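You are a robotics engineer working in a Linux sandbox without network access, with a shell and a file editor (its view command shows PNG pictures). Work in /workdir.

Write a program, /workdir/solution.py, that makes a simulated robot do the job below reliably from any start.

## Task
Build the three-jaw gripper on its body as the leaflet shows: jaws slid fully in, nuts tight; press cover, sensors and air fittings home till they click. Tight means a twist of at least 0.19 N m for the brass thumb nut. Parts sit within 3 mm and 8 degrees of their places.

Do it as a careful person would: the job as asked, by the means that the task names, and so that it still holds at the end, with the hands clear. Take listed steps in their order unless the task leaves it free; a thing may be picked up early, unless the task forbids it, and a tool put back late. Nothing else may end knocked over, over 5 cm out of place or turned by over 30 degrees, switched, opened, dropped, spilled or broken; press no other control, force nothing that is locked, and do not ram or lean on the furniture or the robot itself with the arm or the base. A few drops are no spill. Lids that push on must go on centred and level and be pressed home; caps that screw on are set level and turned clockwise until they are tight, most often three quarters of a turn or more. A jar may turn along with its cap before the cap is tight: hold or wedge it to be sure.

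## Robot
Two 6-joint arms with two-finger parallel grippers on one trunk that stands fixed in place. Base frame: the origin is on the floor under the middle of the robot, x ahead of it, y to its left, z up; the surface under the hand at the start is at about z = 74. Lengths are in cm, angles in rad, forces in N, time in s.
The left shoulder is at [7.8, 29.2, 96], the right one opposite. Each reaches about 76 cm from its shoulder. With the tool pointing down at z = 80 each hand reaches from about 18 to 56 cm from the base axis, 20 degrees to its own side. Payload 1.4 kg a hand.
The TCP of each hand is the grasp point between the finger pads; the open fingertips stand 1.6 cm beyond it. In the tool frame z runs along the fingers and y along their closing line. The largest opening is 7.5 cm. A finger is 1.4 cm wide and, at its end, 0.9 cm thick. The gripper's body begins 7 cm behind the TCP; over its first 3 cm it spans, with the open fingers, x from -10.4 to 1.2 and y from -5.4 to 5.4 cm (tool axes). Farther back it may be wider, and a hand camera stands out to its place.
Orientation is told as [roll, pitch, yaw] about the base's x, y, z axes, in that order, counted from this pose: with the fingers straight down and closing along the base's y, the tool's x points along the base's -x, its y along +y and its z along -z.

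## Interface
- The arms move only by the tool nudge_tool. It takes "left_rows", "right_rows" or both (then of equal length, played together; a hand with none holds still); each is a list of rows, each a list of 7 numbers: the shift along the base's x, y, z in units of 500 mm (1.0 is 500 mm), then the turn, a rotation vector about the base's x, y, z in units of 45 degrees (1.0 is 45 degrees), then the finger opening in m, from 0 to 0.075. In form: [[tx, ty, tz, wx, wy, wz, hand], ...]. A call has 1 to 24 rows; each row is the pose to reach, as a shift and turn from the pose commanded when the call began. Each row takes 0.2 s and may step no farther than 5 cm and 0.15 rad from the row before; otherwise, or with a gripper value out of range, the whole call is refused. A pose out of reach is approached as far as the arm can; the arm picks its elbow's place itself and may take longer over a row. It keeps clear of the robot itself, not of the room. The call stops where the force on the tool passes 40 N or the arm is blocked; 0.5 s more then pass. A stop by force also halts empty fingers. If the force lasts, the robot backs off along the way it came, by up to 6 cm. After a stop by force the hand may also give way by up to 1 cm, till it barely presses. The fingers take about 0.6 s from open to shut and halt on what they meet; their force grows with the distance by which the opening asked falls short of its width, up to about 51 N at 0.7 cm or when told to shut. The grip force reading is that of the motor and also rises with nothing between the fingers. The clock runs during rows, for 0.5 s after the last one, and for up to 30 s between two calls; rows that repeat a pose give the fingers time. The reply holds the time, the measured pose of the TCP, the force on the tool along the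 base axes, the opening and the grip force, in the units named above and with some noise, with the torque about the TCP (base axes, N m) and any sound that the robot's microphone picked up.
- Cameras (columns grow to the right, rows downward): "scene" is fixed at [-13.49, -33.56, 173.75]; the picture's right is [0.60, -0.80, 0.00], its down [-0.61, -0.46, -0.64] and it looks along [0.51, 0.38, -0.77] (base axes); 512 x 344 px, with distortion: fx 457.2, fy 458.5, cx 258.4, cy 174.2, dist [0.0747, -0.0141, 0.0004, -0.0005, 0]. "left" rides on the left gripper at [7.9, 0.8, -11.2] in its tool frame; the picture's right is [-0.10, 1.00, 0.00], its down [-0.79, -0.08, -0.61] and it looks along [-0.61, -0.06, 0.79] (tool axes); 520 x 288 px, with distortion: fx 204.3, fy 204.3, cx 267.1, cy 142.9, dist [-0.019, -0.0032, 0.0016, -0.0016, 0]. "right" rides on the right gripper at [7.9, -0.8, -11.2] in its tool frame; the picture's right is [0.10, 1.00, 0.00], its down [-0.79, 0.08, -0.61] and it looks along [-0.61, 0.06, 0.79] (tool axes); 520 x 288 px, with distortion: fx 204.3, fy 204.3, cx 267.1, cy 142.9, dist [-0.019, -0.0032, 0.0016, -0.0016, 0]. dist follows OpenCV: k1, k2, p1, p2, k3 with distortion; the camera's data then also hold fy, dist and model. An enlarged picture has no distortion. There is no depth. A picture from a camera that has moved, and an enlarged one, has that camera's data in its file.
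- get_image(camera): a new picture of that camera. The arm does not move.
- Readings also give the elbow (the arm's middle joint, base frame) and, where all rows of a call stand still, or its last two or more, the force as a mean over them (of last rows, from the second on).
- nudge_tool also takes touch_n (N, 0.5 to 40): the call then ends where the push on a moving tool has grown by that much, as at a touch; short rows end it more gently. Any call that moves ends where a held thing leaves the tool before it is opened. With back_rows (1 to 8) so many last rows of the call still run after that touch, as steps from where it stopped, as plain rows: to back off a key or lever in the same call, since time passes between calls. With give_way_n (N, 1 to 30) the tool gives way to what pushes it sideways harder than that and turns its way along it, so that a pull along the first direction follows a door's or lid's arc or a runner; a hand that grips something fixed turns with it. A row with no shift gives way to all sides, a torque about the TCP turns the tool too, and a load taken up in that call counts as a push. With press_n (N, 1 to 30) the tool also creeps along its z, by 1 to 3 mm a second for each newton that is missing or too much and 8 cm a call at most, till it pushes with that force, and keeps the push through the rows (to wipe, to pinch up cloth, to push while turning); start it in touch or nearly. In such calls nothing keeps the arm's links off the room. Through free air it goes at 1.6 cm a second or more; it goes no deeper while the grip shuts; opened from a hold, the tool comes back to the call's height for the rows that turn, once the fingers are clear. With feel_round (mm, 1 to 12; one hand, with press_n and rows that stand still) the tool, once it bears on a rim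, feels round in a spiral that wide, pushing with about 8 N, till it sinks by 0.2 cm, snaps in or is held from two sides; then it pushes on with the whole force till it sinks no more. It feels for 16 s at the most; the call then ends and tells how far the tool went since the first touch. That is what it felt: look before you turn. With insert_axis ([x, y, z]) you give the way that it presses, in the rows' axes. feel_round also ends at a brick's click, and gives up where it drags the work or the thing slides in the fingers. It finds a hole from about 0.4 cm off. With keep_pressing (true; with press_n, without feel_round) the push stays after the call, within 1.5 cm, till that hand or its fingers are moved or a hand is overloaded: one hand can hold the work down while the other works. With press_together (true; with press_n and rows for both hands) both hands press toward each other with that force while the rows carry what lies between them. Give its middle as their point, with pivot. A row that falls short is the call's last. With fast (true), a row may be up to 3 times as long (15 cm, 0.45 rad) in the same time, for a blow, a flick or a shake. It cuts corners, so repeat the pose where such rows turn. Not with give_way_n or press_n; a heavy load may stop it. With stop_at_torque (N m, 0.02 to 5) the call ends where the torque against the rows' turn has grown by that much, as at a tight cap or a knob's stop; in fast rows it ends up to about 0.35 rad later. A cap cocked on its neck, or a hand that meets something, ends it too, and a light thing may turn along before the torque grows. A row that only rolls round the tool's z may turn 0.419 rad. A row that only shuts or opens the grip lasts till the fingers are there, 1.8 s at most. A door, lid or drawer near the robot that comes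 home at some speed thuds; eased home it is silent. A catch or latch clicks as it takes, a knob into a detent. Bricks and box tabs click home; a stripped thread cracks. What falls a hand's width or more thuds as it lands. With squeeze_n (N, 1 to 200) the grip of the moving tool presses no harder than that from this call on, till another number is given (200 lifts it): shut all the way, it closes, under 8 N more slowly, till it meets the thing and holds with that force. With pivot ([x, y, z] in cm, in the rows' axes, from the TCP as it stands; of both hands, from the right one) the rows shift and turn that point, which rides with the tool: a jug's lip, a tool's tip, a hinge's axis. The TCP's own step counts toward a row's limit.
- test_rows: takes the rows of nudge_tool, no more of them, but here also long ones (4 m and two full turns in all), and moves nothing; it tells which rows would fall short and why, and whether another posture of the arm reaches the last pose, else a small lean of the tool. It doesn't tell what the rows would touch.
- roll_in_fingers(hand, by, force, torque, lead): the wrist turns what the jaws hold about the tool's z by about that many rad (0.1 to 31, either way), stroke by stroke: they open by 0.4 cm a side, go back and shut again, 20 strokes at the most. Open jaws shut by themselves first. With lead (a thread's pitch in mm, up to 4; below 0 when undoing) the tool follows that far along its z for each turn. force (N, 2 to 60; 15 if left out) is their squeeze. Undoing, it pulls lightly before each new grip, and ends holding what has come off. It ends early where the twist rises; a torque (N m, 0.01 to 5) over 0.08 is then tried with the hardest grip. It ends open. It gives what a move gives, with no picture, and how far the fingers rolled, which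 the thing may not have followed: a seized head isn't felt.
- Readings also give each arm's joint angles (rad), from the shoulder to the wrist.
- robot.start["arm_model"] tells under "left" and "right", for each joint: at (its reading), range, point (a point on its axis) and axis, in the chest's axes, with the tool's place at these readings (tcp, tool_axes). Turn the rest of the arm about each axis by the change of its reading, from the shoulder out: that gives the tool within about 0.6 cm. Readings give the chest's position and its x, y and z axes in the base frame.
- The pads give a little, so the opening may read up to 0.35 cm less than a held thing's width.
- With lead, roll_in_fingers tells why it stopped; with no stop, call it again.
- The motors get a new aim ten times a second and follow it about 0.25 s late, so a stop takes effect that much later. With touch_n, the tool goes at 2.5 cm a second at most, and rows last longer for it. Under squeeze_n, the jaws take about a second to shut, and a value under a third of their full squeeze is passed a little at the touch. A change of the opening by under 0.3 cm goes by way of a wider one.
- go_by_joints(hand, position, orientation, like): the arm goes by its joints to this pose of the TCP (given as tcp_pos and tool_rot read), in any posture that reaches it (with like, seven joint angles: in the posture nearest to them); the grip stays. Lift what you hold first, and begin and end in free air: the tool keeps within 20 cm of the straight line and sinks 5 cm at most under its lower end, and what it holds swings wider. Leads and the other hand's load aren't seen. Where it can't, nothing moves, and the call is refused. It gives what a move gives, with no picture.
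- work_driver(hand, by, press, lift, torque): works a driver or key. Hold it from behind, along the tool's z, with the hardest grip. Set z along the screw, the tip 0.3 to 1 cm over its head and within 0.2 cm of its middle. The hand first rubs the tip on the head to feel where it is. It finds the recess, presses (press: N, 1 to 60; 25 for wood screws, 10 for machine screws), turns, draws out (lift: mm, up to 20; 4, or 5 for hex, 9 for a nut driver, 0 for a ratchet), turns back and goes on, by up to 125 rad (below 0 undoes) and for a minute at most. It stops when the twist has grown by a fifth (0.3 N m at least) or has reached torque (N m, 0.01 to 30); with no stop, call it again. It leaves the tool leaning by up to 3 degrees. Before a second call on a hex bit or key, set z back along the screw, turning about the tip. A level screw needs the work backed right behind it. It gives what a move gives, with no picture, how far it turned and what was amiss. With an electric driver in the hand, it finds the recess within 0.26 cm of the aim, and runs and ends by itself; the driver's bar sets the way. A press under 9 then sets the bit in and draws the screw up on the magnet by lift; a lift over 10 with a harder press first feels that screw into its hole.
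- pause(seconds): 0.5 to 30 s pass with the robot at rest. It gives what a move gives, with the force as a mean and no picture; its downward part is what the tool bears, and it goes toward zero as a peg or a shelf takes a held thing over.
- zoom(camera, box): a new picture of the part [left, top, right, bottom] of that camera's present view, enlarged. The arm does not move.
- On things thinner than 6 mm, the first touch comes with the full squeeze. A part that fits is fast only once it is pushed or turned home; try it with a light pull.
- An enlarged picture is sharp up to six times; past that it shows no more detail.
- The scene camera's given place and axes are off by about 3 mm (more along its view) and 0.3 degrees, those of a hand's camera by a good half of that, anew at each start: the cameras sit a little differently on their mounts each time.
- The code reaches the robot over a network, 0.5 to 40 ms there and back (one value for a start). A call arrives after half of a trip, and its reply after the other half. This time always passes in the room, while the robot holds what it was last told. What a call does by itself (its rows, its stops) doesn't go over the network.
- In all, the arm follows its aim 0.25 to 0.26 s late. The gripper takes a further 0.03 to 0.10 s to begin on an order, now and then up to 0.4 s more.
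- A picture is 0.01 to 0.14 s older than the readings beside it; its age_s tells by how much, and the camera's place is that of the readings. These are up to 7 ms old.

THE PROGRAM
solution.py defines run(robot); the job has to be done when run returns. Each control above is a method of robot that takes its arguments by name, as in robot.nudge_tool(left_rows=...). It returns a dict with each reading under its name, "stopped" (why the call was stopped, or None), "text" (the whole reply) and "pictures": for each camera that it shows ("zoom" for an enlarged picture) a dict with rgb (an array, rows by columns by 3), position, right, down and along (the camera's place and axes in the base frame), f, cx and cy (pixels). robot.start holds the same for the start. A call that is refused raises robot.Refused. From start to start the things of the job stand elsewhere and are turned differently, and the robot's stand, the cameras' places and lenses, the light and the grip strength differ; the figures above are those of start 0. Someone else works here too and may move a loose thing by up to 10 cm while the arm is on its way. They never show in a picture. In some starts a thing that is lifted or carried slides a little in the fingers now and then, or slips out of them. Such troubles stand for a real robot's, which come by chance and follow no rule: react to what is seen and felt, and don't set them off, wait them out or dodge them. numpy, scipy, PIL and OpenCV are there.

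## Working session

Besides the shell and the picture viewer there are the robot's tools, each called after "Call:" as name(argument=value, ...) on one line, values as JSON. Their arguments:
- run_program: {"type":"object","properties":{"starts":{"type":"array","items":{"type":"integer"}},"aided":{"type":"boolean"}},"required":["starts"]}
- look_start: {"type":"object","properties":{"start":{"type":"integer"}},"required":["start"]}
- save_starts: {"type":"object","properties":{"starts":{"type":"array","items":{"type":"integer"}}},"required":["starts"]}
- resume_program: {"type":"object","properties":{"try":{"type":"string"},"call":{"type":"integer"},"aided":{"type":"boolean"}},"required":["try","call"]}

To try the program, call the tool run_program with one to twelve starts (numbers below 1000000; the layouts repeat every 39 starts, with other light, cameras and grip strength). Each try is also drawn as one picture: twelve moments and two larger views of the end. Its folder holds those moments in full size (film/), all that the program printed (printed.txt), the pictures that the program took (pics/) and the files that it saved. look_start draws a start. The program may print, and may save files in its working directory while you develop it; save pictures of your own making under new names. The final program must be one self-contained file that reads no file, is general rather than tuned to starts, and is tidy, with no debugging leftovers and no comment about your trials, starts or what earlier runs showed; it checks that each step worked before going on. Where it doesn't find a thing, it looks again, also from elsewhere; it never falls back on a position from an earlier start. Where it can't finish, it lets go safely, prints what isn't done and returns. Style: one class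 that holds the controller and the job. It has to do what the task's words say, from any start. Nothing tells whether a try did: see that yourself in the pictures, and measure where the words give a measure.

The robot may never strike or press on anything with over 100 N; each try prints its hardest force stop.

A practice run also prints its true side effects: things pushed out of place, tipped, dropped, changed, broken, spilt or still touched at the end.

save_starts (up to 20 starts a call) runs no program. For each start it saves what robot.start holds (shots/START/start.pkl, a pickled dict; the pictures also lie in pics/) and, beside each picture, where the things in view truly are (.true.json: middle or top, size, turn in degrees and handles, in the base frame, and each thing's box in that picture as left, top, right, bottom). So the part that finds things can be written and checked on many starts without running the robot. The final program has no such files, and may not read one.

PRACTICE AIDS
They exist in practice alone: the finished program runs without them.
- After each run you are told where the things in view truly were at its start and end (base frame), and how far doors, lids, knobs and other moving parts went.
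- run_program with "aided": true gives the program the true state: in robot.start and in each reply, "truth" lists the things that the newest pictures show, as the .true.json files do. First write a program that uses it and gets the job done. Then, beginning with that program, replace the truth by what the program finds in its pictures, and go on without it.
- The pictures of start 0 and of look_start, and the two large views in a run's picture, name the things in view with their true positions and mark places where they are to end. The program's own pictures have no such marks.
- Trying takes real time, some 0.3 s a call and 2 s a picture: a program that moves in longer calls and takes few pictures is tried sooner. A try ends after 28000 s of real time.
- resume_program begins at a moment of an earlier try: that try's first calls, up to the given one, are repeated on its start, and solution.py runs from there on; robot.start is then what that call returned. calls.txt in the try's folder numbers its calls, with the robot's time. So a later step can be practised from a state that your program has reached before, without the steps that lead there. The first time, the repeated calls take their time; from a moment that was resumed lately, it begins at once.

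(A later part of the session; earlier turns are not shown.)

```bash
cd /workdir; cat src/e_robot.py
```

```text
# -------------------------------------------------------------------------------------------------- the job

STIFFNESS = np.array([80.0, 80.0, 80.0, 10.0, 10.0, 10.0])  # of the joints, in N m per rad
FRICTION = np.array([0.005, 0.014, 0.007, 0.006, 0.006, 0.006])  # how far each joint trails its aim
DITHER = np.array([-0.009, 0.024, -0.016, -0.013, 0.012, -0.012])  # a shake that just breaks the joints loose
FADE = 1.4 * (1 - np.arange(11) / 10) * (-1) ** np.arange(11)
TRAVEL_HEIGHT = 91.0
MOUTH, FACE = 4.0, 3.5  # how far out of its seat a jaw stands with its nose before the slot, and at it
NOSE = (-2.5, 0.0, 0.0)
NUT_GRIP = np.array([0.0, 0.0, 0.8])
TIGHT = 0.19  # N m


class Trouble(Exception):
    """A step did not work out."""


def leaning(yaw, pitch):
    """The tool turned about the vertical, with its fingers leaning away from the camera's side by pitch."""
    return about(2, yaw) @ about(1, -np.asarray(pitch)) @ DOWN


def tool_at(point, turned, point_in_tool):
    return pose(point - apply(turned, point_in_tool)) @ turned


def rise(T):
    return [lift(height) @ T for height in (0, 2.5, 6)]


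def raised(arm, X, height):
    """The pose lifted, and drawn in so that the arm is not stretched straight, where its force reading runs wild."""
    poses = pose(height * UP + np.arange(0, 12, 0.5)[:, None] * unit((arm.base - X[:3, 3]) * (1, 1, 0))) @ X
    return poses[np.argmax(backward(arm, poses)[0][:, 2] > 0.5)]


def between(A, B, shares):
    shares = np.asarray(shares)[:, None]
    turned = pose(turn=shares * twist(B @ inv(A))[3:]) @ A
    turned[:, :3, 3] = A[:3, 3] + shares * (B[:3, 3] - A[:3, 3])
    return turned


class Assembly:
    def __init__(self, robot):
        self.robot = robot
        self.faults = (Trouble, robot.Refused, ValueError, cv2.error)
        self.arms = [Rec(**vars(linkage(hand, USUAL_OFFSETS)), nominal=linkage(hand), hand=hand, load=np.zeros(6),
                         opening=7.5, held=None, sights=[], shunned=[], parked=False, free=True, mounted=False)
                     for hand in HANDS]
        self.clicked = False
        self.note(robot.start)
        self.cameras = {name: make_view(picture) for name, picture in robot.start["pictures"].items()}
        for arm in self.arms:
            arm.command, arm.aim = arm.read, arm.q
            arm.mount = inv(arm.read) @ self.cameras[arm.hand].T
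        self.body = self.leaflet = None
        self.body_hint, self.leaflet_support = ((45, 0, 0), (10, 10, 0.1)), 0.0
        self.table, self.field = {}, None
        self.loose, self.built = [], []

    # ---- moving

    def note(self, reply):
        self.reply = reply
        self.clicked = self.clicked or any(word in str(reply.get("heard")) for word in ("snap", "click"))
        for arm in self.arms:
            turn = Rotation.from_euler("xyz", reply[arm.hand + "_tool_rot"]).as_rotvec()
            arm.read = pose(reply[arm.hand + "_tcp_pos"], turn) @ DOWN
            arm.q = true_angles(arm, backward(arm.nominal, arm.read)[0])
            arm.tool = forward(arm, arm.q)
            arm.width = reply[arm.hand + "_width"]
            arm.force = np.array(reply[arm.hand + "_ft_force"])
            arm.torque = np.array(reply[arm.hand + "_ft_torque"])

    def rows(self, arm, poses):
        rows = np.c_[(poses[:, :3, 3] - arm.command[:3, 3]) / 50, twist(poses @ inv(arm.command))[:, 3:] / (np.pi / 4),
                     [arm.opening / 100] * len(poses)]
        return {arm.hand + "_rows": rows.tolist()}

    def reaches(self, arm, X):
        """Whether the robot would let the tool go straight to this pose and a little below."""
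        poses = forward(arm.nominal, read_angles(arm, self.straight(arm, lift(-0.7) @ X)))
        return "robot's body" not in self.robot.test_rows(**self.rows(arm, poses))["text"]

    def play(self, arm, joints, **options):
        """Sends joint aims as rows, with rows put in where a step is too long."""
        poses = [arm.command]
        for X in forward(arm.nominal, read_angles(arm, np.asarray(joints))):
            step = twist(inv(poses[-1]) @ X)
            count = int(max(norm(step[:3]) / 4.9, norm(step[3:]) / 0.147)) + 1
            poses += list(between(poses[-1], X, np.arange(1, count + 1) / count))
        arm.parked = arm.free = False
        for first in range(1, len(poses), 24):
            part = np.array(poses[first:first + 24])
            self.note(self.robot.nudge_tool(**self.rows(arm, part), **options))
            arm.command = part[-1]
            if "out of reach" in self.reply["text"] and norm(arm.command[:3, 3] - arm.read[:3, 3]) > 0.7:
                self.log("SHORT", self.reply["text"].split("out of reach")[1][:120])
                arm.command, arm.aim, arm.load = arm.read, arm.q, np.zeros(6)
            if self.reply["stopped"]:
                arm.command, arm.aim, arm.load = arm.read, arm.q, np.zeros(6)
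                raise Trouble(f"the {arm.hand} arm was stopped: {self.reply['stopped']}")

    def paced(self, arm, path, speed):
        """Joint aims along a path, a row apart at this speed, and each ahead by its joint's friction."""
        poses = forward(arm, path)
        steps = twist(inv(poses[:-1]) @ poses[1:])
        rows = np.r_[0, np.cumsum(np.maximum(norm(steps[:, :3], axis=1) / (0.2 * speed),
                                             norm(steps[:, 3:], axis=1) / 0.125) + 1e-9)]
        marks = np.linspace(0, rows[-1], int(rows[-1]) + 2)
        joints = np.array([np.interp(marks, rows, column) for column in path.T]).T
        lead = np.zeros(6)
        for k, change in enumerate(np.diff(joints, axis=0), 1):
            lead = np.clip(lead + 6 * change, -FRICTION, FRICTION)
            joints[k] += lead
        return joints[1:]

    def straight(self, arm, *poses):
        """The joint path along straight lines from the present aim through the poses."""
        poses = [forward(arm, arm.aim), *poses]
        return np.vstack([backward(arm, between(A, B, np.linspace(0, 1, 12)))[0]
                          for A, B in zip(poses, poses[1:])])

    def move(self, arm, *poses, speed=10.0, force=(0, 0, 0), torque=(0, 0, 0), shake=0.0, **options):
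        """Follows straight lines through the poses. The joints are aimed beyond them by as much as it takes for
        the held part, or the fingertips, to press with this force; a shake at the end breaks their friction."""
        path = self.straight(arm, *poses)
        rows, arm.aim = self.paced(arm, path, speed), path[-1]
        point = arm.held.T[:3, 3] if arm.held else TIP
        load = jacobian(arm, arm.aim, point).T @ np.r_[np.array(force) / 100, torque] / STIFFNESS
        ramp = int(np.abs((load - arm.load) * STIFFNESS).max() / 1.5) + 1
        rows = np.vstack([rows, *[rows[-1]] * (ramp - len(rows))])
        rows += arm.load + np.minimum(np.arange(1, len(rows) + 1) / ramp, 1)[:, None] * (load - arm.load)
        if shake:
            rows = np.vstack([rows[:-1], arm.aim + load + shake * FADE[:, None] * DITHER])
        arm.load = load
        self.play(arm, rows, **options)

    def settle(self, arm, X, speed=8.0):
        """Comes to rest at a pose in free air. What is left of the miss goes into the later aims."""
        self.move(arm, X, speed=speed, shake=1.0)
        if norm(arm.tool[:3, 3] - X[:3, 3]) < 1.2:
            arm.command = between(arm.command, arm.read, [0.5])[0]

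    def reach(self, arm, X):
        """Settles with the fingers round a part, again if they come to rest too far off."""
        for _ in range(3):
            self.settle(arm, X)
            miss = norm(apply(arm.tool, PAD) - apply(X, PAD))
            self.log("reach", apply(arm.tool, PAD) - apply(X, PAD))
            if miss < 0.22:
                break
        if miss > 0.7:
            raise Trouble(f"the {arm.hand} hand does not get to its place")

    def grip(self, arm, opening, rows=1, **options):
        arm.opening = float(np.clip(opening, 0, 7.5))
        aim = true_angles(arm, backward(arm.nominal, arm.command)[0])
        self.play(arm, [aim] * rows, **options)

    def clearance(self, arm, poses, width, things, near=3.0):
        """How far the hand at each pose, with what the arm holds, stays from the things and the table."""
        width = round(float(width), 1)
        points = hand_points(width)
        if arm and arm.held:
            points = np.vstack([points, apply(arm.held.T, arm.held.kind.shape.points[::7])])
        over_table, points = np.where(points[:, 2] > 0.7, 0.6, -0.1), apply(poses, points)
        tops = [apply(T, UP * shape.points[:, 2].max()) for shape, T in things if shape.radius < 5]
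        poked = distance(apply(inv(poses), np.reshape(tops, (-1, 3))), [(hand_shape(width), np.eye(4))], near + 0.3)
        return np.min([distance(points, things, near), poked - 0.3, (points[..., 2] - TABLE + over_table).min(1)], 0)

    def travel(self, arm, X):
        """Rises, crosses over at a safe height and comes down to the pose."""
        for other in self.arms:
            if other is not arm and not other.parked and X is not arm.home:
                self.park(other)
        here = forward(arm, arm.aim)
        things, best = self.things(), None
        for height in (TRAVEL_HEIGHT - 4, TRAVEL_HEIGHT, TRAVEL_HEIGHT + 4):
            A, B = [raised(arm, P, max(0.0, height - P[2, 3])) for P in (here, X)]
            qa, qb = backward(arm, A)[0], backward(arm, B)[0]
            middle = backward(arm, pose(arm.base * (1, 1, 0) + (0, 0, 98))
                              @ about(2, (qa[0] + qb[0]) / 2) @ pose((36, 0, 0)) @ leaning(0, 0.3))[0]
            for stops in ([qa, qb], [qa, middle, qb], [qa, np.r_[qa[0], middle[1:]], np.r_[qb[0], middle[1:]], qb]):
                over = np.vstack([np.linspace(a, b, 14) for a, b in zip(stops, stops[1:])])
                room = self.clearance(arm, forward(arm, over), arm.opening, things).min()
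                merit = min(room, 2.0) - 0.1 * len(stops) - 0.01 * height
                if best is None or merit > best[0]:
                    best = merit, room, A, B, over
                if room > 2:
                    break
            if best[1] > 2:
                break
        _, room, A, B, over = best
        down = backward(arm, between(B, X, np.linspace(0, 1, 12)))[0]
        rows = self.paced(arm, np.vstack([self.straight(arm, A), over, down]), 16 if arm.held else 21)
        arm.aim = down[-1]
        arm.load = np.zeros(6)
        self.play(arm, rows)

    def park(self, arm):
        self.travel(arm, arm.home)
        arm.parked = True

    # ---- looking

    def things(self, but=None):
        """Everything that is known to stand on the table, and the robot's own stand."""
        fixed = [(BODY, self.body), (RACK, self.body), (LEAFLET, self.leaflet), (STAND, np.eye(4))]
        return ([(shape, T) for shape, T in fixed if T is not None]
                + [(part.kind.shape, part.T) for part in self.built + self.loose if part is not but])

    def look(self, arm=None, points=None, margin=1.0):
        """A picture of a hand's camera, or of the scene's, enlarged to these points and a margin round them."""
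        name = arm.hand if arm else "scene"
        whole = self.cameras[name]
        whole.T = arm.tool @ arm.mount if arm else whole.T
        if points is None:
            picture = self.robot.get_image(camera=name)["pictures"][name]
        else:
            uv = pixels(whole, points)
            margin *= whole.K[0, 0] / max(apply(inv(whole.T), points)[:, 2].mean(), 5)
            half = np.clip(((np.ptp(uv, axis=0) + 2 * margin) / whole.size).max(), 1 / 6, 0.9) * whole.size / 2
            middle = np.clip((uv.min(0) + uv.max(0)) / 2, half, whole.size - half)
            corners = np.round(np.r_[middle - half, middle + half]).astype(int).tolist()
            picture = self.robot.zoom(camera=name, box=corners)["pictures"]["zoom"]
        view = make_view(picture)
        view.T, view.name = whole.T, name
        if arm:
            view.covers = [(fingers(round(max(arm.width, 0.01), 2)), arm.tool)]
            view.covers += [(arm.held.kind.shape, arm.tool @ arm.held.T)] if arm.held else []
        return view

    def viewpoints(self, arm, point, away, pitches=(0.0, 0.2, 0.4)):
        """Free poses from which the hand's camera sees the point over its fingertips, with their joint angles."""
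        azimuth = np.arctan2(*(point - arm.base)[1::-1])
        turned = leaning(azimuth + np.linspace(-0.9, 0.9, 7)[:, None], np.array(pitches)[None]).reshape(-1, 4, 4)
        poses = tool_at(point, turned, arm.mount[:3, 3] + away * np.array([-0.34, 0, 0.94]))
        joints, room = backward(arm, poses)
        good = (room > 0.15) & (self.clearance(None, poses, 7.5, self.things(), 4.0) > 3)
        return poses[good], joints[good]

    def find_body(self, view, near=None):
        """The body's pose as this view has it, or None. Without a near pose the table's middle is searched."""
        guesses = [near] if near is not None else sweep(
            view, BODY, np.arange(30, 62, 0.4), np.arange(-22, 22, 0.4), np.radians([-20, -10, 0, 10, 20]), keep=3)
        guesses = [pose((s - 1) * (T[:3, 3] - view.T[:3, 3])) @ T @ about(2, a)
                   for T in guesses for s in (0.95, 1, 1.05) for a in (-0.08, 0, 0.08)]
        sigma = (1, 1, 1, 0.05, 0.05, 0.08) if view.covers else (1, 1, 0.3, 0.005, 0.005, 0.08)
        fits = [track(view, BODY, T, sigma, self.things()[4:], (10, 7, 5, 3, 2, 2), 5)
                for T in slide(view, BODY, guesses, 80, shrink=3)]
        T, support = max(fits, key=lambda fit: fit[1], default=(None, 0))
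        self.show(view, "body", [(BODY, T)], support)
        return T if support > 0.55 else None

    def calibrate_mount(self, arm):
        """Corrects the camera's place on the hand by the outline of the fingers."""
        shape, ray = fingers(7.5, False), unit(-CAMERA)
        view = self.look(arm, apply(arm.tool, shape.points[shape.points[:, 2] > -2]), 0.5)
        view.covers = [(mesh([box(-9, 3, -9, 9, -7, -4.2)]), arm.tool)]
        guesses = slide(view, shape, arm.tool @ pose(np.linspace(-0.5, 0.5, 5)[:, None] * ray), 24, keep=5)
        T, support = max((track(view, shape, T, [0.17] * 3 + [0.003] * 3, (), (6, 4, 3, 2, 2), 3, arm.tool, False)
                          for T in [arm.tool, *guesses]), key=lambda fit: fit[1])
        self.show(view, "fingers", [(shape, T)], support)
        if support > 0.75:
            arm.mount, arm.mounted = inv(T) @ view.T, True

    def calibrate_joints(self):
        """Fits the joint offsets of both arms, and the body's place, to all sights of the body."""
        middle = lift(4.0)

        def misses(x):
            body = pose((x[0], x[1], TABLE), x[2] * UP) @ middle
            out = [np.ravel((x[3:].reshape(2, 6) - USUAL_OFFSETS) / OFFSET_SPREAD),
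                   (x[:3] - self.body_hint[0]) / self.body_hint[1]]
            for arm, offsets in zip(self.arms, x[3:].reshape(2, 6)):
                if arm.sights:
                    joints, seen = map(np.array, zip(*arm.sights))
                    links = linkage(arm.hand, offsets)
                    miss = twist(inv(body) @ forward(links, true_angles(links, joints)) @ arm.mount @ seen @ middle)
                    out.append(np.ravel(miss / (0.1, 0.1, 0.1, 0.006, 0.006, 0.006)))
            return np.concatenate(out)

        first = np.r_[self.body[:2, 3], twist(self.body)[5], self.arms[0].offsets, self.arms[1].offsets]
        fit = least_squares(misses, first, loss="soft_l1", f_scale=2.0, x_scale="jac")
        self.body = pose((*fit.x[:2], TABLE), fit.x[2] * UP)
        for arm, offsets in zip(self.arms, fit.x[3:].reshape(2, 6)):
            arm.aim, arm.base, arm.offsets = arm.aim + offsets - arm.offsets, linkage(arm.hand, offsets).base, offsets
        self.note(self.reply)
        self.log("calibration", fit.x, np.sqrt(np.mean(fit.fun[15:] ** 2)))

    def calibrate(self, arm):
        """Looks at the body from five postures that differ as much as may be."""
        used = []
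        for away in (33, 28, 24, 28, 24, 30, 26, 30):
            middle = apply(self.body, (-1.5, 0, 3))
            poses, joints = self.viewpoints(arm, middle, away, (-0.2, 0.0, 0.2, 0.45, 0.6))
            if not len(poses):
                continue
            unlike = norm(joints[:, None] - used, axis=2).min(1) if used else -np.abs(joints[:, 5]) - joints[:, 1]
            self.travel(arm, poses[unlike.argmax()])
            used.append(arm.aim)
            if arm.sights:
                T = self.find_body(self.look(arm, apply(self.body, BODY.points[:16]), 0.3), self.body)
            else:
                T = self.find_body(self.look(arm))
            if T is not None:
                arm.sights.append((read_angles(arm, arm.q), inv(arm.tool @ arm.mount) @ T))
                if not arm.mounted and len(used) > 1:
                    self.calibrate_mount(arm)
                self.calibrate_joints()
                if len(arm.sights) in (1, 5):
                    self.find_leaflet(self.look(arm))
            if len(arm.sights) == 5:
                return
        if len(arm.sights) < 3:
            raise Trouble(f"the {arm.hand} camera does not find the gripper's body")

    def find_leaflet(self, view):
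        x, y = self.body[:2, 3]
        guesses = sweep(view, LEAFLET, x + np.arange(12, 32, 0.6), y + np.arange(-20, 20, 0.6),
                        np.radians(np.arange(-21, 22, 3)))
        fits = [track(view, LEAFLET, T, (2, 2, 0.1, 0.005, 0.005, 0.1)) for T in guesses]
        T, support = max(fits, key=lambda fit: fit[1], default=(None, 0))
        self.show(view, "leaflet", [(LEAFLET, T)], support)
        if support > self.leaflet_support:
            self.leaflet, self.leaflet_support = T, support

    def floor(self, place):
        """The height of what a loose part stands on at this place."""
        x, y, _ = apply(inv(self.body), place)
        return TABLE + PLATE * (-9.76 < x < 6.55 and abs(y) < 7.12)

    def prepare(self):
        """Finds the body and the leaflet, and calibrates both arms and the scene's camera."""
        for arm, side in zip(self.arms, (1, -1)):
            arm.home = pose(arm.base + (0, 0, 2)) @ about(2, side * 0.9) @ pose((33, 0, 0)) @ leaning(0, 0.2)
            self.park(arm)
        self.body = pose((45, 0, TABLE))
        scene = self.look()
        seen = self.find_body(scene)
        if seen is not None:
            seen = self.find_body(self.look(None, apply(seen, BODY.points[:16])), seen)
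        if seen is not None:
            self.body = pose((*seen[:2, 3], TABLE), twist(seen)[5] * UP)
            self.body_hint = twist(seen)[[0, 1, 5]], (0.5, 0.5, 0.006)
        self.find_leaflet(scene)
        for arm in self.arms:
            self.calibrate(arm)
```

```bash
cd /workdir; cat src/f_map.py
```

```text
    # ---- keeping track of the loose parts

    def colours(self, view):
        tone = table_tone(view, self.things())
        if tone is not None:
            self.table[view.name] = tone
        return colour_maps(view, self.table.get(view.name, np.array([0.08, -0.25, 4.9])))

    def inspect(self, arm, colour, place, expected=None):
        """Enlarges a place and tells which part of this colour is there, as this camera has it, or None."""
        view = self.look(arm, place[None], 3.6 if colour in ("grey", "orange", "blue") else 2.6)
        things = self.things()
        likeness, known = self.colours(view)[colour], open_ground(view, colour, things)
        near = sorted(blobs(view, likeness * known, 0.6), key=lambda blob: norm(blob[1] - place))[:2]
        found = [identify(view, likeness, known, colour, uv, 0.3 * span, self.floor, things)
                 for uv, spot, span in near if norm(spot - place) < 4.5]
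        alike = paint(view, [(p.kind.shape, p.T) for p in self.built], [colour])
        found = [part for part in found if part and part.score > 0.33
                 and alike[paint(view, [(part.kind.shape, part.T)], [colour]) > 0].mean() < 0.4]
        found = [part for part in found if part.kind is expected] or found
        self.show(view, "inspect", [(p.kind.shape, p.T) for p in found], [(p.kind.name, p.rest, round(p.score, 2)) for p in found])
        return min(found, key=lambda part: norm(part.T[:2, 3] - place[:2]), default=None)

    def enter(self, part):
        """Puts a part on the list of loose ones, in place of any that it overlaps."""
        middle = apply(part.T, part.kind.shape.middle)
        same = [p for p in self.loose if norm((apply(p.T, p.kind.shape.middle) - middle)[:2])
                < (1.9 if p.kind.colour == part.kind.colour else 0.8)]
        self.loose = [p for p in self.loose if p not in same] + [part]
        return part

    def scan(self, arm):
        """Takes a wide picture, drops the parts that are gone and looks closely at what is new."""
        view = self.look(arm)
        maps = self.colours(view)
        for part in list(self.loose):
            shape, colour = part.kind.shape, part.kind.colour
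            mine = paint(view, [(shape, part.T)], [colour]) > 0
            others = paint(view, view.covers + self.things(part)) > 0
            if mine.sum() > 60 and inside(view, pixels(view, apply(part.T, shape.points))).all():
                if others[mine].mean() < 0.2 and maps[colour][mine & ~others].mean() < 0.12:
                    self.loose.remove(part)
        for colour, likeness in maps.items():
            known = open_ground(view, colour, self.things())
            known *= 1 - grown(paint(view, [(p.kind.shape, p.T) for p in self.loose
                                            if colour in p.kind.shape.colours]), 5)
            for _, place, _ in blobs(view, likeness * known, 2.5 if colour == "grey" else 0.8):
                if norm(place[:2] - view.T[:2, 3]) < 1.7 * (view.T[2, 3] - TABLE) + 4:
                    part = self.inspect(arm, colour, place)
                    if part:
                        self.enter(part)
        self.show(view, "scan", [(p.kind.shape, p.T) for p in self.loose], len(self.loose))

    def missing(self, kind):
        return kind.count - sum(part.kind is kind for part in self.built + self.loose)

    def survey(self, kinds, shift=0.0):
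        """Looks over the table, place by place, till none of these kinds is missing."""
        x = self.body[0, 3] + shift
        places = [(-14, 12), (10, 12), (-14, 36), (8, 36), (-22, 24), (18, 26), (-4, 48)]
        for arm in sorted(self.arms, key=lambda a: a.parked):
            side = np.sign(arm.base[1])
            for k, (dx, y) in enumerate(places):
                if not any(self.missing(kind) > 0 for kind in kinds):
                    return
                poses, joints = self.viewpoints(arm, np.array([max(x + dx, 24), side * (y + shift), TABLE]), 31,
                                                (-0.4, -0.2, 0, 0.2, 0.4, 0.6))
                if len(poses):
                    self.travel(arm, poses[np.argmin(0.5 * np.abs(joints[:, 5]) - poses[:, 2, 0])])
                    self.scan(arm)

    def mark_field(self):
        """Notes the area that the things stand in. Only there is the table known to be."""
        corners = [apply(T, shape.points)[:, :2] for shape, T in self.things() if shape is not STAND]
        self.field = cv2.convexHull(np.vstack(corners).astype(np.float32))

    # ---- planning grips

    def grips(self, kind):
        """Poses of the tool in the part's frame, with the widths to pinch and how little each is liked."""
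        poses, widths, dislike = [], [], []
        for point, width, turns, pitches in kind.holds:
            turns = turns or ([0.0] if kind.axial else np.arange(0, 2 * np.pi, np.pi / 12))
            for pitch in np.radians(pitches):
                these = tool_at(np.array(point), leaning(np.array(turns), pitch), PAD)
                these = these[distance(apply(these, hand_points(width + 0.4)), [(kind.shape, np.eye(4))]) > -0.12]
                poses += list(these)
                widths += [width] * len(these)
                dislike += [min(2.5 * (pitch - 0.25) ** 2, 2.5 + 0.2 * abs(pitch))] * len(these)
        return Rec(poses=np.array(poses), widths=np.array(widths), dislike=np.array(dislike))

    def options(self, kind, grips, places, spare, part=None, now=None, slack=0.0):
        """For each arm and grip, the cost and the tool's pose of the best way to hold the part at its places.

        The first place is where the fingers open or shut, the others lie on the way there. It costs to come near
        other things or the end of the arm's reach, and to have something between the camera and the part."""
        things, loose = self.things(part), [(p.kind.shape, p.T) for p in self.loose if p is not part]
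        spins = about(2, np.arange(0, 2 * np.pi, np.pi / 18) if kind.axial else np.zeros(1))
        poses = np.array(places)[:, None, None] @ spins[None, None] @ grips.poses[None, :, None]
        level = np.abs(poses[0, ..., 2, 1]) < 0.3
        reach = np.array([backward(arm, poses)[1].min(0) for arm in self.arms]) + slack / 5
        tried = level & (reach.max(0) > 0.08) & (apply(poses[0], CAMERA)[..., 2] > TABLE + 1.5)
        room, berth, sight = np.full((3, *tried.shape), -1.0)
        for width in np.unique(grips.widths):
            these = tried & (grips.widths == width)[:, None]
            if these.any():
                room[these] = slack + np.min([self.clearance(None, P[these], width + spare, things, 1.5) for P in poses], 0)
                berth[these] = distance(apply(poses[0][these], hand_points(round(width + spare, 1))), loose, 2.5)
                pad, eye = apply(poses[0][these], PAD)[:, None], apply(poses[0][these], CAMERA)[:, None]
                rays = [pad + np.linspace(0.14, 0.8, 10)[:, None] * (eye + up * UP - pad) for up in (0, 5)]
                sight[these] = distance(np.hstack(rays), things, 1.0)
        cost = (0.15 / np.maximum(room, 0.02) + 0.8 / np.maximum(berth, 0.2) - 0.3 + 5 * poses[0, ..., 2, 1] ** 2
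                + 2 * np.clip(0.6 - sight, 0, 1) + 0.08 / np.maximum(reach - 0.05, 0.01)
                + np.where((room > 0.02) & (reach > 0.08), 0, np.inf))
        for arm_cost, arm in zip(cost, self.arms):
            for X in arm.shunned:
                apart = norm(poses[0, ..., :3, 3] - X[:3, 3], axis=2) / 6 + norm(poses[0, ..., :3, :3] - X[:3, :3], axis=(2, 3))
                arm_cost += 4 * np.maximum(1 - apart, 0)
        if now:
            cost += 0.2 * norm(poses[0, ..., :3, :3] - now.take[:3, :3], axis=(2, 3))
            cost[[arm is not now.arm for arm in self.arms]] += 1
        best = cost.argmin(2)
        return cost.min(2), poses[0][np.arange(len(grips.poses)), best]

    def spots(self, kind, rests, but=None, falls=((0.0, 0.0),)):
        """Free places on the table where a part can be set down in these rests, to be gripped anew.

        Where the hand cannot get low enough, the part is let go from a height and at a tilt out of falls."""
        places = np.array([(x, y, TABLE + 1) for x in range(24, 60, 2) for y in range(-36, 37, 2)
                           if cv2.pointPolygonTest(self.field, (x, y), True) > -0.5])
        merit = np.minimum(distance(places[:, None], self.things(but), 9.0), 0.7 * (places[:, 0] - 17))
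        far = np.array([norm(places[:, :2] - base[:2], axis=1) for base in ARM_BASE.values()])
        both = merit - 0.4 * np.maximum(far.max(0) - 46, 0)
        chosen = {both.argmax(), np.where(norm(places - places[both.argmax()], axis=1) > 8, both, -99).argmax()}
        chosen |= {(merit - 0.2 * np.abs(reach - 40)).argmax() for reach in far}
        spots = []
        for place, rest, (height, tilt) in product([places[k] for k in chosen if merit[k] > 4], rests, falls):
            for yaw in [0] if kind.axial and abs(rest[2, 2]) > 0.99 and not tilt else np.arange(8) * np.pi / 4:
                T = about(2, yaw) @ rest
                T = pose((*(place - apply(T, kind.shape.middle))[:2], TABLE)) @ T
                spots.append(Rec(kind=kind, seat=None, T=T, way=rise(lift(height) @ T @ about(1, -tilt)),
                                 price=2 * height + 4 * tilt + (rest[2, 2] < 0.99)))
        return spots

    def plan(self, parts, goals, now=None):
        """The first leg of the cheapest way to bring one of the parts to one of the goals, or None.

        If one grip won't do, the way leads over free spots. With `now`, the plan under way, its pose is preferred."""
        kind, but = parts[0].kind, parts[0]
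        grips = self.grips(kind)
        takes = [self.options(kind, grips, rise(part.T), 1.2, part, now) for part in parts]
        if not any(np.isfinite(cost).any() for cost, _ in takes):
            return None
        ends = [Rec(goal=goal, put=self.options(kind, grips, goal.way, 0.9, but if now else None), onward=goal.price)
                for goal in goals]
        for rests, falls, enough in (([], [], 4), (kind.rests[:1], [(0, 0)], 12), (kind.rests[:1], [(1, 0), (1.1, 0.42)], 14),
                                     (kind.rests[1:3], [(0, 0), (1, 0)], 0)):
            for spot in self.spots(kind, rests, but, falls):
                put = self.options(kind, grips, spot.way, 1.2, but)
                if np.isfinite(put[0]).any():
                    take = self.options(kind, grips, rise(spot.T), 1.2, but) if spot.way[0][2, 3] != spot.T[2, 3] else put
                    ends.append(Rec(goal=spot, put=put, take=take, onward=np.inf))
            for _ in range(4):
                onward = np.min([end.put[0] + end.onward for end in ends], 0) + grips.dislike
                for end in ends[len(goals):]:
                    end.onward = (end.take[0] + onward).min() + end.goal.price + 2.5
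            cost = np.array([[take[0] + end.put[0] + grips.dislike + end.onward for end in ends] for take in takes])
            if now or cost.min() < enough:
                break
        p, e, a, g = np.unravel_index(cost.argmin(), cost.shape)
        if np.isfinite(cost.min()):
            return Rec(cost=cost.min(), arm=self.arms[a], part=parts[p], goal=ends[e].goal, width=grips.widths[g],
                       take=takes[p][1][a, g], put=ends[e].put[1][a, g])
        return None

    # ---- taking

    def vantage(self, arm, part, hover, used):
        """The hovering pose, or else another, from which the camera looks down on all of the part. Poses near the
        used ones are avoided."""
        middle, whole = apply(part.T, part.kind.shape.middle), self.cameras[arm.hand]
        points = (apply(part.T, part.kind.shape.points) - middle) * 1.2 + middle
        points, things = points[::len(points) // 40 + 1], self.things(part)
        others = [X for away in (19, 23) for X in self.viewpoints(arm, middle, away, (-0.4, -0.1, 0.2, 0.45))[0]]

        def merit(X):
            view = Rec(T=X @ arm.mount, K=whole.K, size=whole.size)
            covers = [(fingers(round(arm.opening, 1)), X), *things]
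            shown = (inside(view, pixels(view, points), 12) & ~hidden(view, points, covers)).mean()
            ray = unit(view.T[:3, 3] - middle)
            alike = max([norm(ray - unit(apply(P, CAMERA) - middle)) < 0.35 for P in used], default=0)
            return (min(shown, 0.85) - 1.5 * max(0.66 - ray[2], ray[2] - 0.96, 0) - 0.4 * alike + 0.08 * (X is hover)
                    - 0.02 * norm(X[:3, :3] - hover[:3, :3]))

        return max([hover, *others], key=merit)

    def find_again(self, arm, part, hover):
        """Looks at a listed part from close by, from up to three sides. Returns it as it lies now."""
        kind, used = part.kind, []
        for _ in range(3):
            used.append(self.vantage(arm, part, hover, used))
            self.travel(arm, used[-1])
            self.scan(arm)
            near = [(norm(apply(p.T, kind.shape.middle) - apply(part.T, kind.shape.middle)), p)
                    for p in self.loose if p.kind is kind]
            away, listed = min(near, key=lambda pair: pair[0], default=(np.inf, None))
            if away < 12:
                part = listed
                self.loose.remove(listed)
            seen = self.inspect(arm, kind.colour, apply(part.T, kind.shape.middle), kind)
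            if seen and self.enter(seen).kind is kind:
                for other in [p for p in self.loose if p is not seen and norm(p.T[:2, 3] - seen.T[:2, 3]) < 7]:
                    again = self.inspect(arm, other.kind.colour, apply(other.T, other.kind.shape.middle), other.kind)
                    if again and again.kind is other.kind and norm(again.T[:3, 3] - other.T[:3, 3]) < 1.5:
                        other.T = again.T
                return seen
        raise Trouble(f"the {kind.name} is no longer where it was")

    def over(self, plan, gap):
        """The plan's gripping pose, lifted till the fingers' pads are this far over the part."""
        top = apply(plan.part.T, plan.part.kind.shape.points)[:, 2].max()
        return lift(max(gap, top + gap - apply(plan.take, PAD)[2])) @ plan.take

    def approach(self, plan):
        """Looks at the plan's part again and brings the hand over it. Returns the plan that then holds."""
        for _ in range(3):
            arm, kind = plan.arm, plan.part.kind
            self.grip(arm, plan.width + 1.2)
            part = self.find_again(arm, plan.part, self.over(plan, 4.0))
            plan = self.plan([part], [plan.goal], plan)
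            if plan is None:
                raise Trouble(f"the {kind.name} cannot be gripped as planned")
            if plan.arm is arm:
                arm.opening, hover = min(plan.width + 1.2, 7.5), self.over(plan, 4.0)
                away = twist(inv(arm.tool) @ hover)
                (self.move if norm(away[:3]) < 3.5 and norm(away[3:]) < 0.5 else self.travel)(arm, hover)
                if self.reaches(arm, plan.take):
                    return plan
                arm.shunned.append(plan.take)
                raise Trouble(f"the robot's stand is in the way to the {kind.name}")
        raise Trouble(f"no steady view of the {kind.name}")

    def refit(self, arm, part, slack):
        """The pose of a part that lies between or before the open fingers, as the hand's camera now has it."""
        shape, things, upright = part.kind.shape, self.things(part), part.T[2, 2] > 0.995
        last, tilt = (righted(part.T, shape.middle, UP), 0.004) if upright else (part.T, 0.04)
        view = self.look(arm, apply(last, shape.points), 0.5)
        sigma = np.r_[[slack] * 3, np.abs(last[:3, :3].T @ (tilt, tilt, 0.05))]
        fits = [track(view, shape, T, sigma, things, (10, 6, 4, 3, 2), prior=last)
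                for T in [last] + slide(view, shape, [last], 50, things)]
        T, support = polish(view, shape, max(fits, key=lambda fit: fit[1])[0], sigma, things, last)
        self.show(view, "between", [(shape, T)], support, T[:3, 3] - last[:3, 3], twist(inv(last) @ T)[3:])
        if support < 0.3:
            self.loose = [p for p in self.loose if p is not part]
            raise Trouble(f"the {part.kind.name} has been moved")
        return T

    def close_on(self, plan):
        """Comes down round the plan's part, aiming anew on the way, and shuts the fingers on it."""
        arm, part, kind = plan.arm, plan.part, plan.part.kind
        pinch = apply(inv(part.T) @ plan.take, PAD)
        self.move(arm, self.over(plan, 1.3), speed=6)
        part.T = self.refit(arm, part, 0.3)
        aim = tool_at(apply(part.T, pinch), plan.take, PAD)
        self.move(arm, pose((aim[:3, 3] - plan.take[:3, 3]) * (1, 1, 0)) @ forward(arm, arm.aim), lift(0.5) @ aim, speed=5)
        self.reach(arm, aim)
        held = inv(arm.tool) @ self.refit(arm, part, 0.1)
        self.pinch(arm, plan.width, kind)
        held = pose((0, -apply(held, pinch)[1], 0)) @ righted(held, pinch, held[:3, 2] * (1, 0, 1))
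        arm.held = Rec(kind=kind, T=held, width=plan.width, pinch=pinch)

    def pinch(self, arm, width, kind):
        self.grip(arm, 0, 2, squeeze_n=200)
        self.log("gripped", kind.name, arm.hand, arm.width, width, "pitch", np.degrees(np.arcsin(-arm.tool[2, 0])))
        if not -0.45 < arm.width - width < 0.2:
            raise Trouble(f"the fingers did not close on the {kind.name}")

    def take(self, plan):
        """Grips the plan's part and lifts it. Returns the plan that it came to."""
        plan = self.approach(plan)
        try:
            self.close_on(plan)
        except self.faults:
            plan.arm.shunned.append(plan.take)
            raise
        self.loose.remove(plan.part)
        self.move(plan.arm, lift(5) @ plan.take)
        return plan

    def measure_held(self, arm):
        """Finds the part between the fingers afresh. It counts as tilted in them only where that fits clearly better."""
        held = arm.held
        if not self.still_held(arm):
            raise Trouble(f"the {held.kind.name} has slipped out of the fingers")
        grip = pose(held.pinch, np.arctan2(-held.T[1, 0], held.T[1, 1]) * UP)
        shape, last = mesh(placed(held.kind.shape.solids, inv(grip))), arm.tool @ held.T @ grip
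        others, (firm, free) = self.things(), np.array([(0.2, 0.1, 0.2, 0.003, 0.004, 0.06), (0.3, 0.15, 0.3, 0.01, 0.08, 0.1)])
        for margin, tilts, spins in ((0.6, (0, -0.12, 0.12), (0,)), (1.6, np.arange(-0.75, 0.8, 0.15), (0, -0.3, 0.3))):
            view = self.look(arm, apply(last, shape.points), margin)
            view.covers = view.covers[:1]
            turned = [last @ about(1, a) @ about(2, b) for a in tilts for b in (spins if held.kind is JAW else (0,))]
            guesses = slide(view, shape, turned, 50 + 40 * margin, others, keep=int(2 + 2 * margin))
            fits = [track(view, shape, T, free, others, (10, 7, 4, 3, 2)) for T in [last] + guesses]
            tilted = polish(view, shape, max(fits, key=lambda fit: fit[1])[0], free, others)
            slid = righted(tilted[0], np.zeros(3), last[:3, 2])
            T, support = max([polish(view, shape, T, firm, others) for T in (last, slid)], key=lambda fit: fit[1])
            if tilted[1] > support + 0.06:
                T, support = tilted
            self.show(view, "held", [(shape, T)], support, tilted[1], twist(inv(last) @ T), (inv(arm.tool) @ T)[:3, 3])
            if support > (0.48 if margin < 1 else 0.33) and abs((inv(arm.tool) @ T)[1, 3]) < 0.4:
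                held.T = inv(arm.tool) @ T @ inv(grip)
                return
        raise Trouble(f"the {held.kind.name} is not recognised in the fingers")

    def holding_at(self, arm, place):
        """The tool's pose that brings the held part to a place; a round part keeps its turn."""
        now = forward(arm, arm.aim) @ arm.held.T
        if arm.held.kind.axial:
            place = pose(place[:3, 3] - now[:3, 3]) @ righted(now, np.zeros(3), place[:3, 2])
        return place @ inv(arm.held.T)

    def carry(self, arm, *places, **options):
        poses = [self.holding_at(arm, place) for place in places]
        if backward(arm, np.array(poses))[1].min() < 0.01:
            raise Trouble(f"the {arm.held.kind.name} is held so that its place is out of reach")
        self.move(arm, *poses, **options)

    def off(self, arm, place, point=(0, 0, 0)):
        """How far a point of the held part is from where it is to be, along the place's axes."""
        return apply(inv(place) @ arm.tool @ arm.held.T, np.array(point, float)) - point

    def bring(self, arm, goals):
        """Carries the held part to just over the goal that suits its grip best. Returns that goal."""
        held, k = arm.held, self.arms.index(arm)
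        grip = Rec(poses=inv(held.T)[None], widths=np.array([held.width]))
        ways = [(*[x[k, 0] for x in self.options(held.kind, grip, goal.way, 0.7, slack=0.2)], goal) for goal in goals]
        cost, put, goal = min(ways, key=lambda way: way[0] + way[2].price, default=(np.inf, None, None))
        self.log("bring", cost, goal and goal.way[0][:3, 3])
        if not np.isfinite(cost):
            raise Trouble(f"the {held.kind.name} is held so that it cannot be put in")
        self.travel(arm, goal.way[-1] @ inv(goal.way[0]) @ put)
        return goal

    def relax(self, arm):
        """Aims the joints where they are, so that the hand no longer pushes on anything."""
        self.move(arm, arm.tool)

    def let_go(self, arm, spare=0.9, away=4.5):
        """Opens the fingers and lifts the hand off."""
        width, arm.held = arm.held.width if arm.held else arm.width, None
        self.grip(arm, width + spare, 2)
        self.move(arm, lift(away / 2) @ arm.tool, raised(arm, arm.tool, away), speed=5)

    def set_down(self, arm, spot):
        self.scan(arm)
        if distance(apply(spot.way[0], spot.kind.shape.points)[None], self.things())[0] < 1.5:
            raise Trouble("something has been put on the free spot")
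        self.settle(arm, self.holding_at(arm, lift(0.7) @ spot.way[0]))
        for depth in (0.3, 0.7, 1.1):
            self.carry(arm, lift(-depth) @ spot.way[0], speed=1.5)
            self.log("set down", (arm.tool @ arm.held.T)[:3, 3] - spot.way[0][:3, 3], arm.force)
            if (arm.tool @ arm.held.T)[2, 3] - spot.way[0][2, 3] > 0.35 - depth:
                break
        self.relax(arm)
        self.enter(Rec(kind=spot.kind, T=spot.T))
        self.let_go(arm, 1.2)

    def show(self, *a):
        pass

    def log(self, *a):
        pass
```

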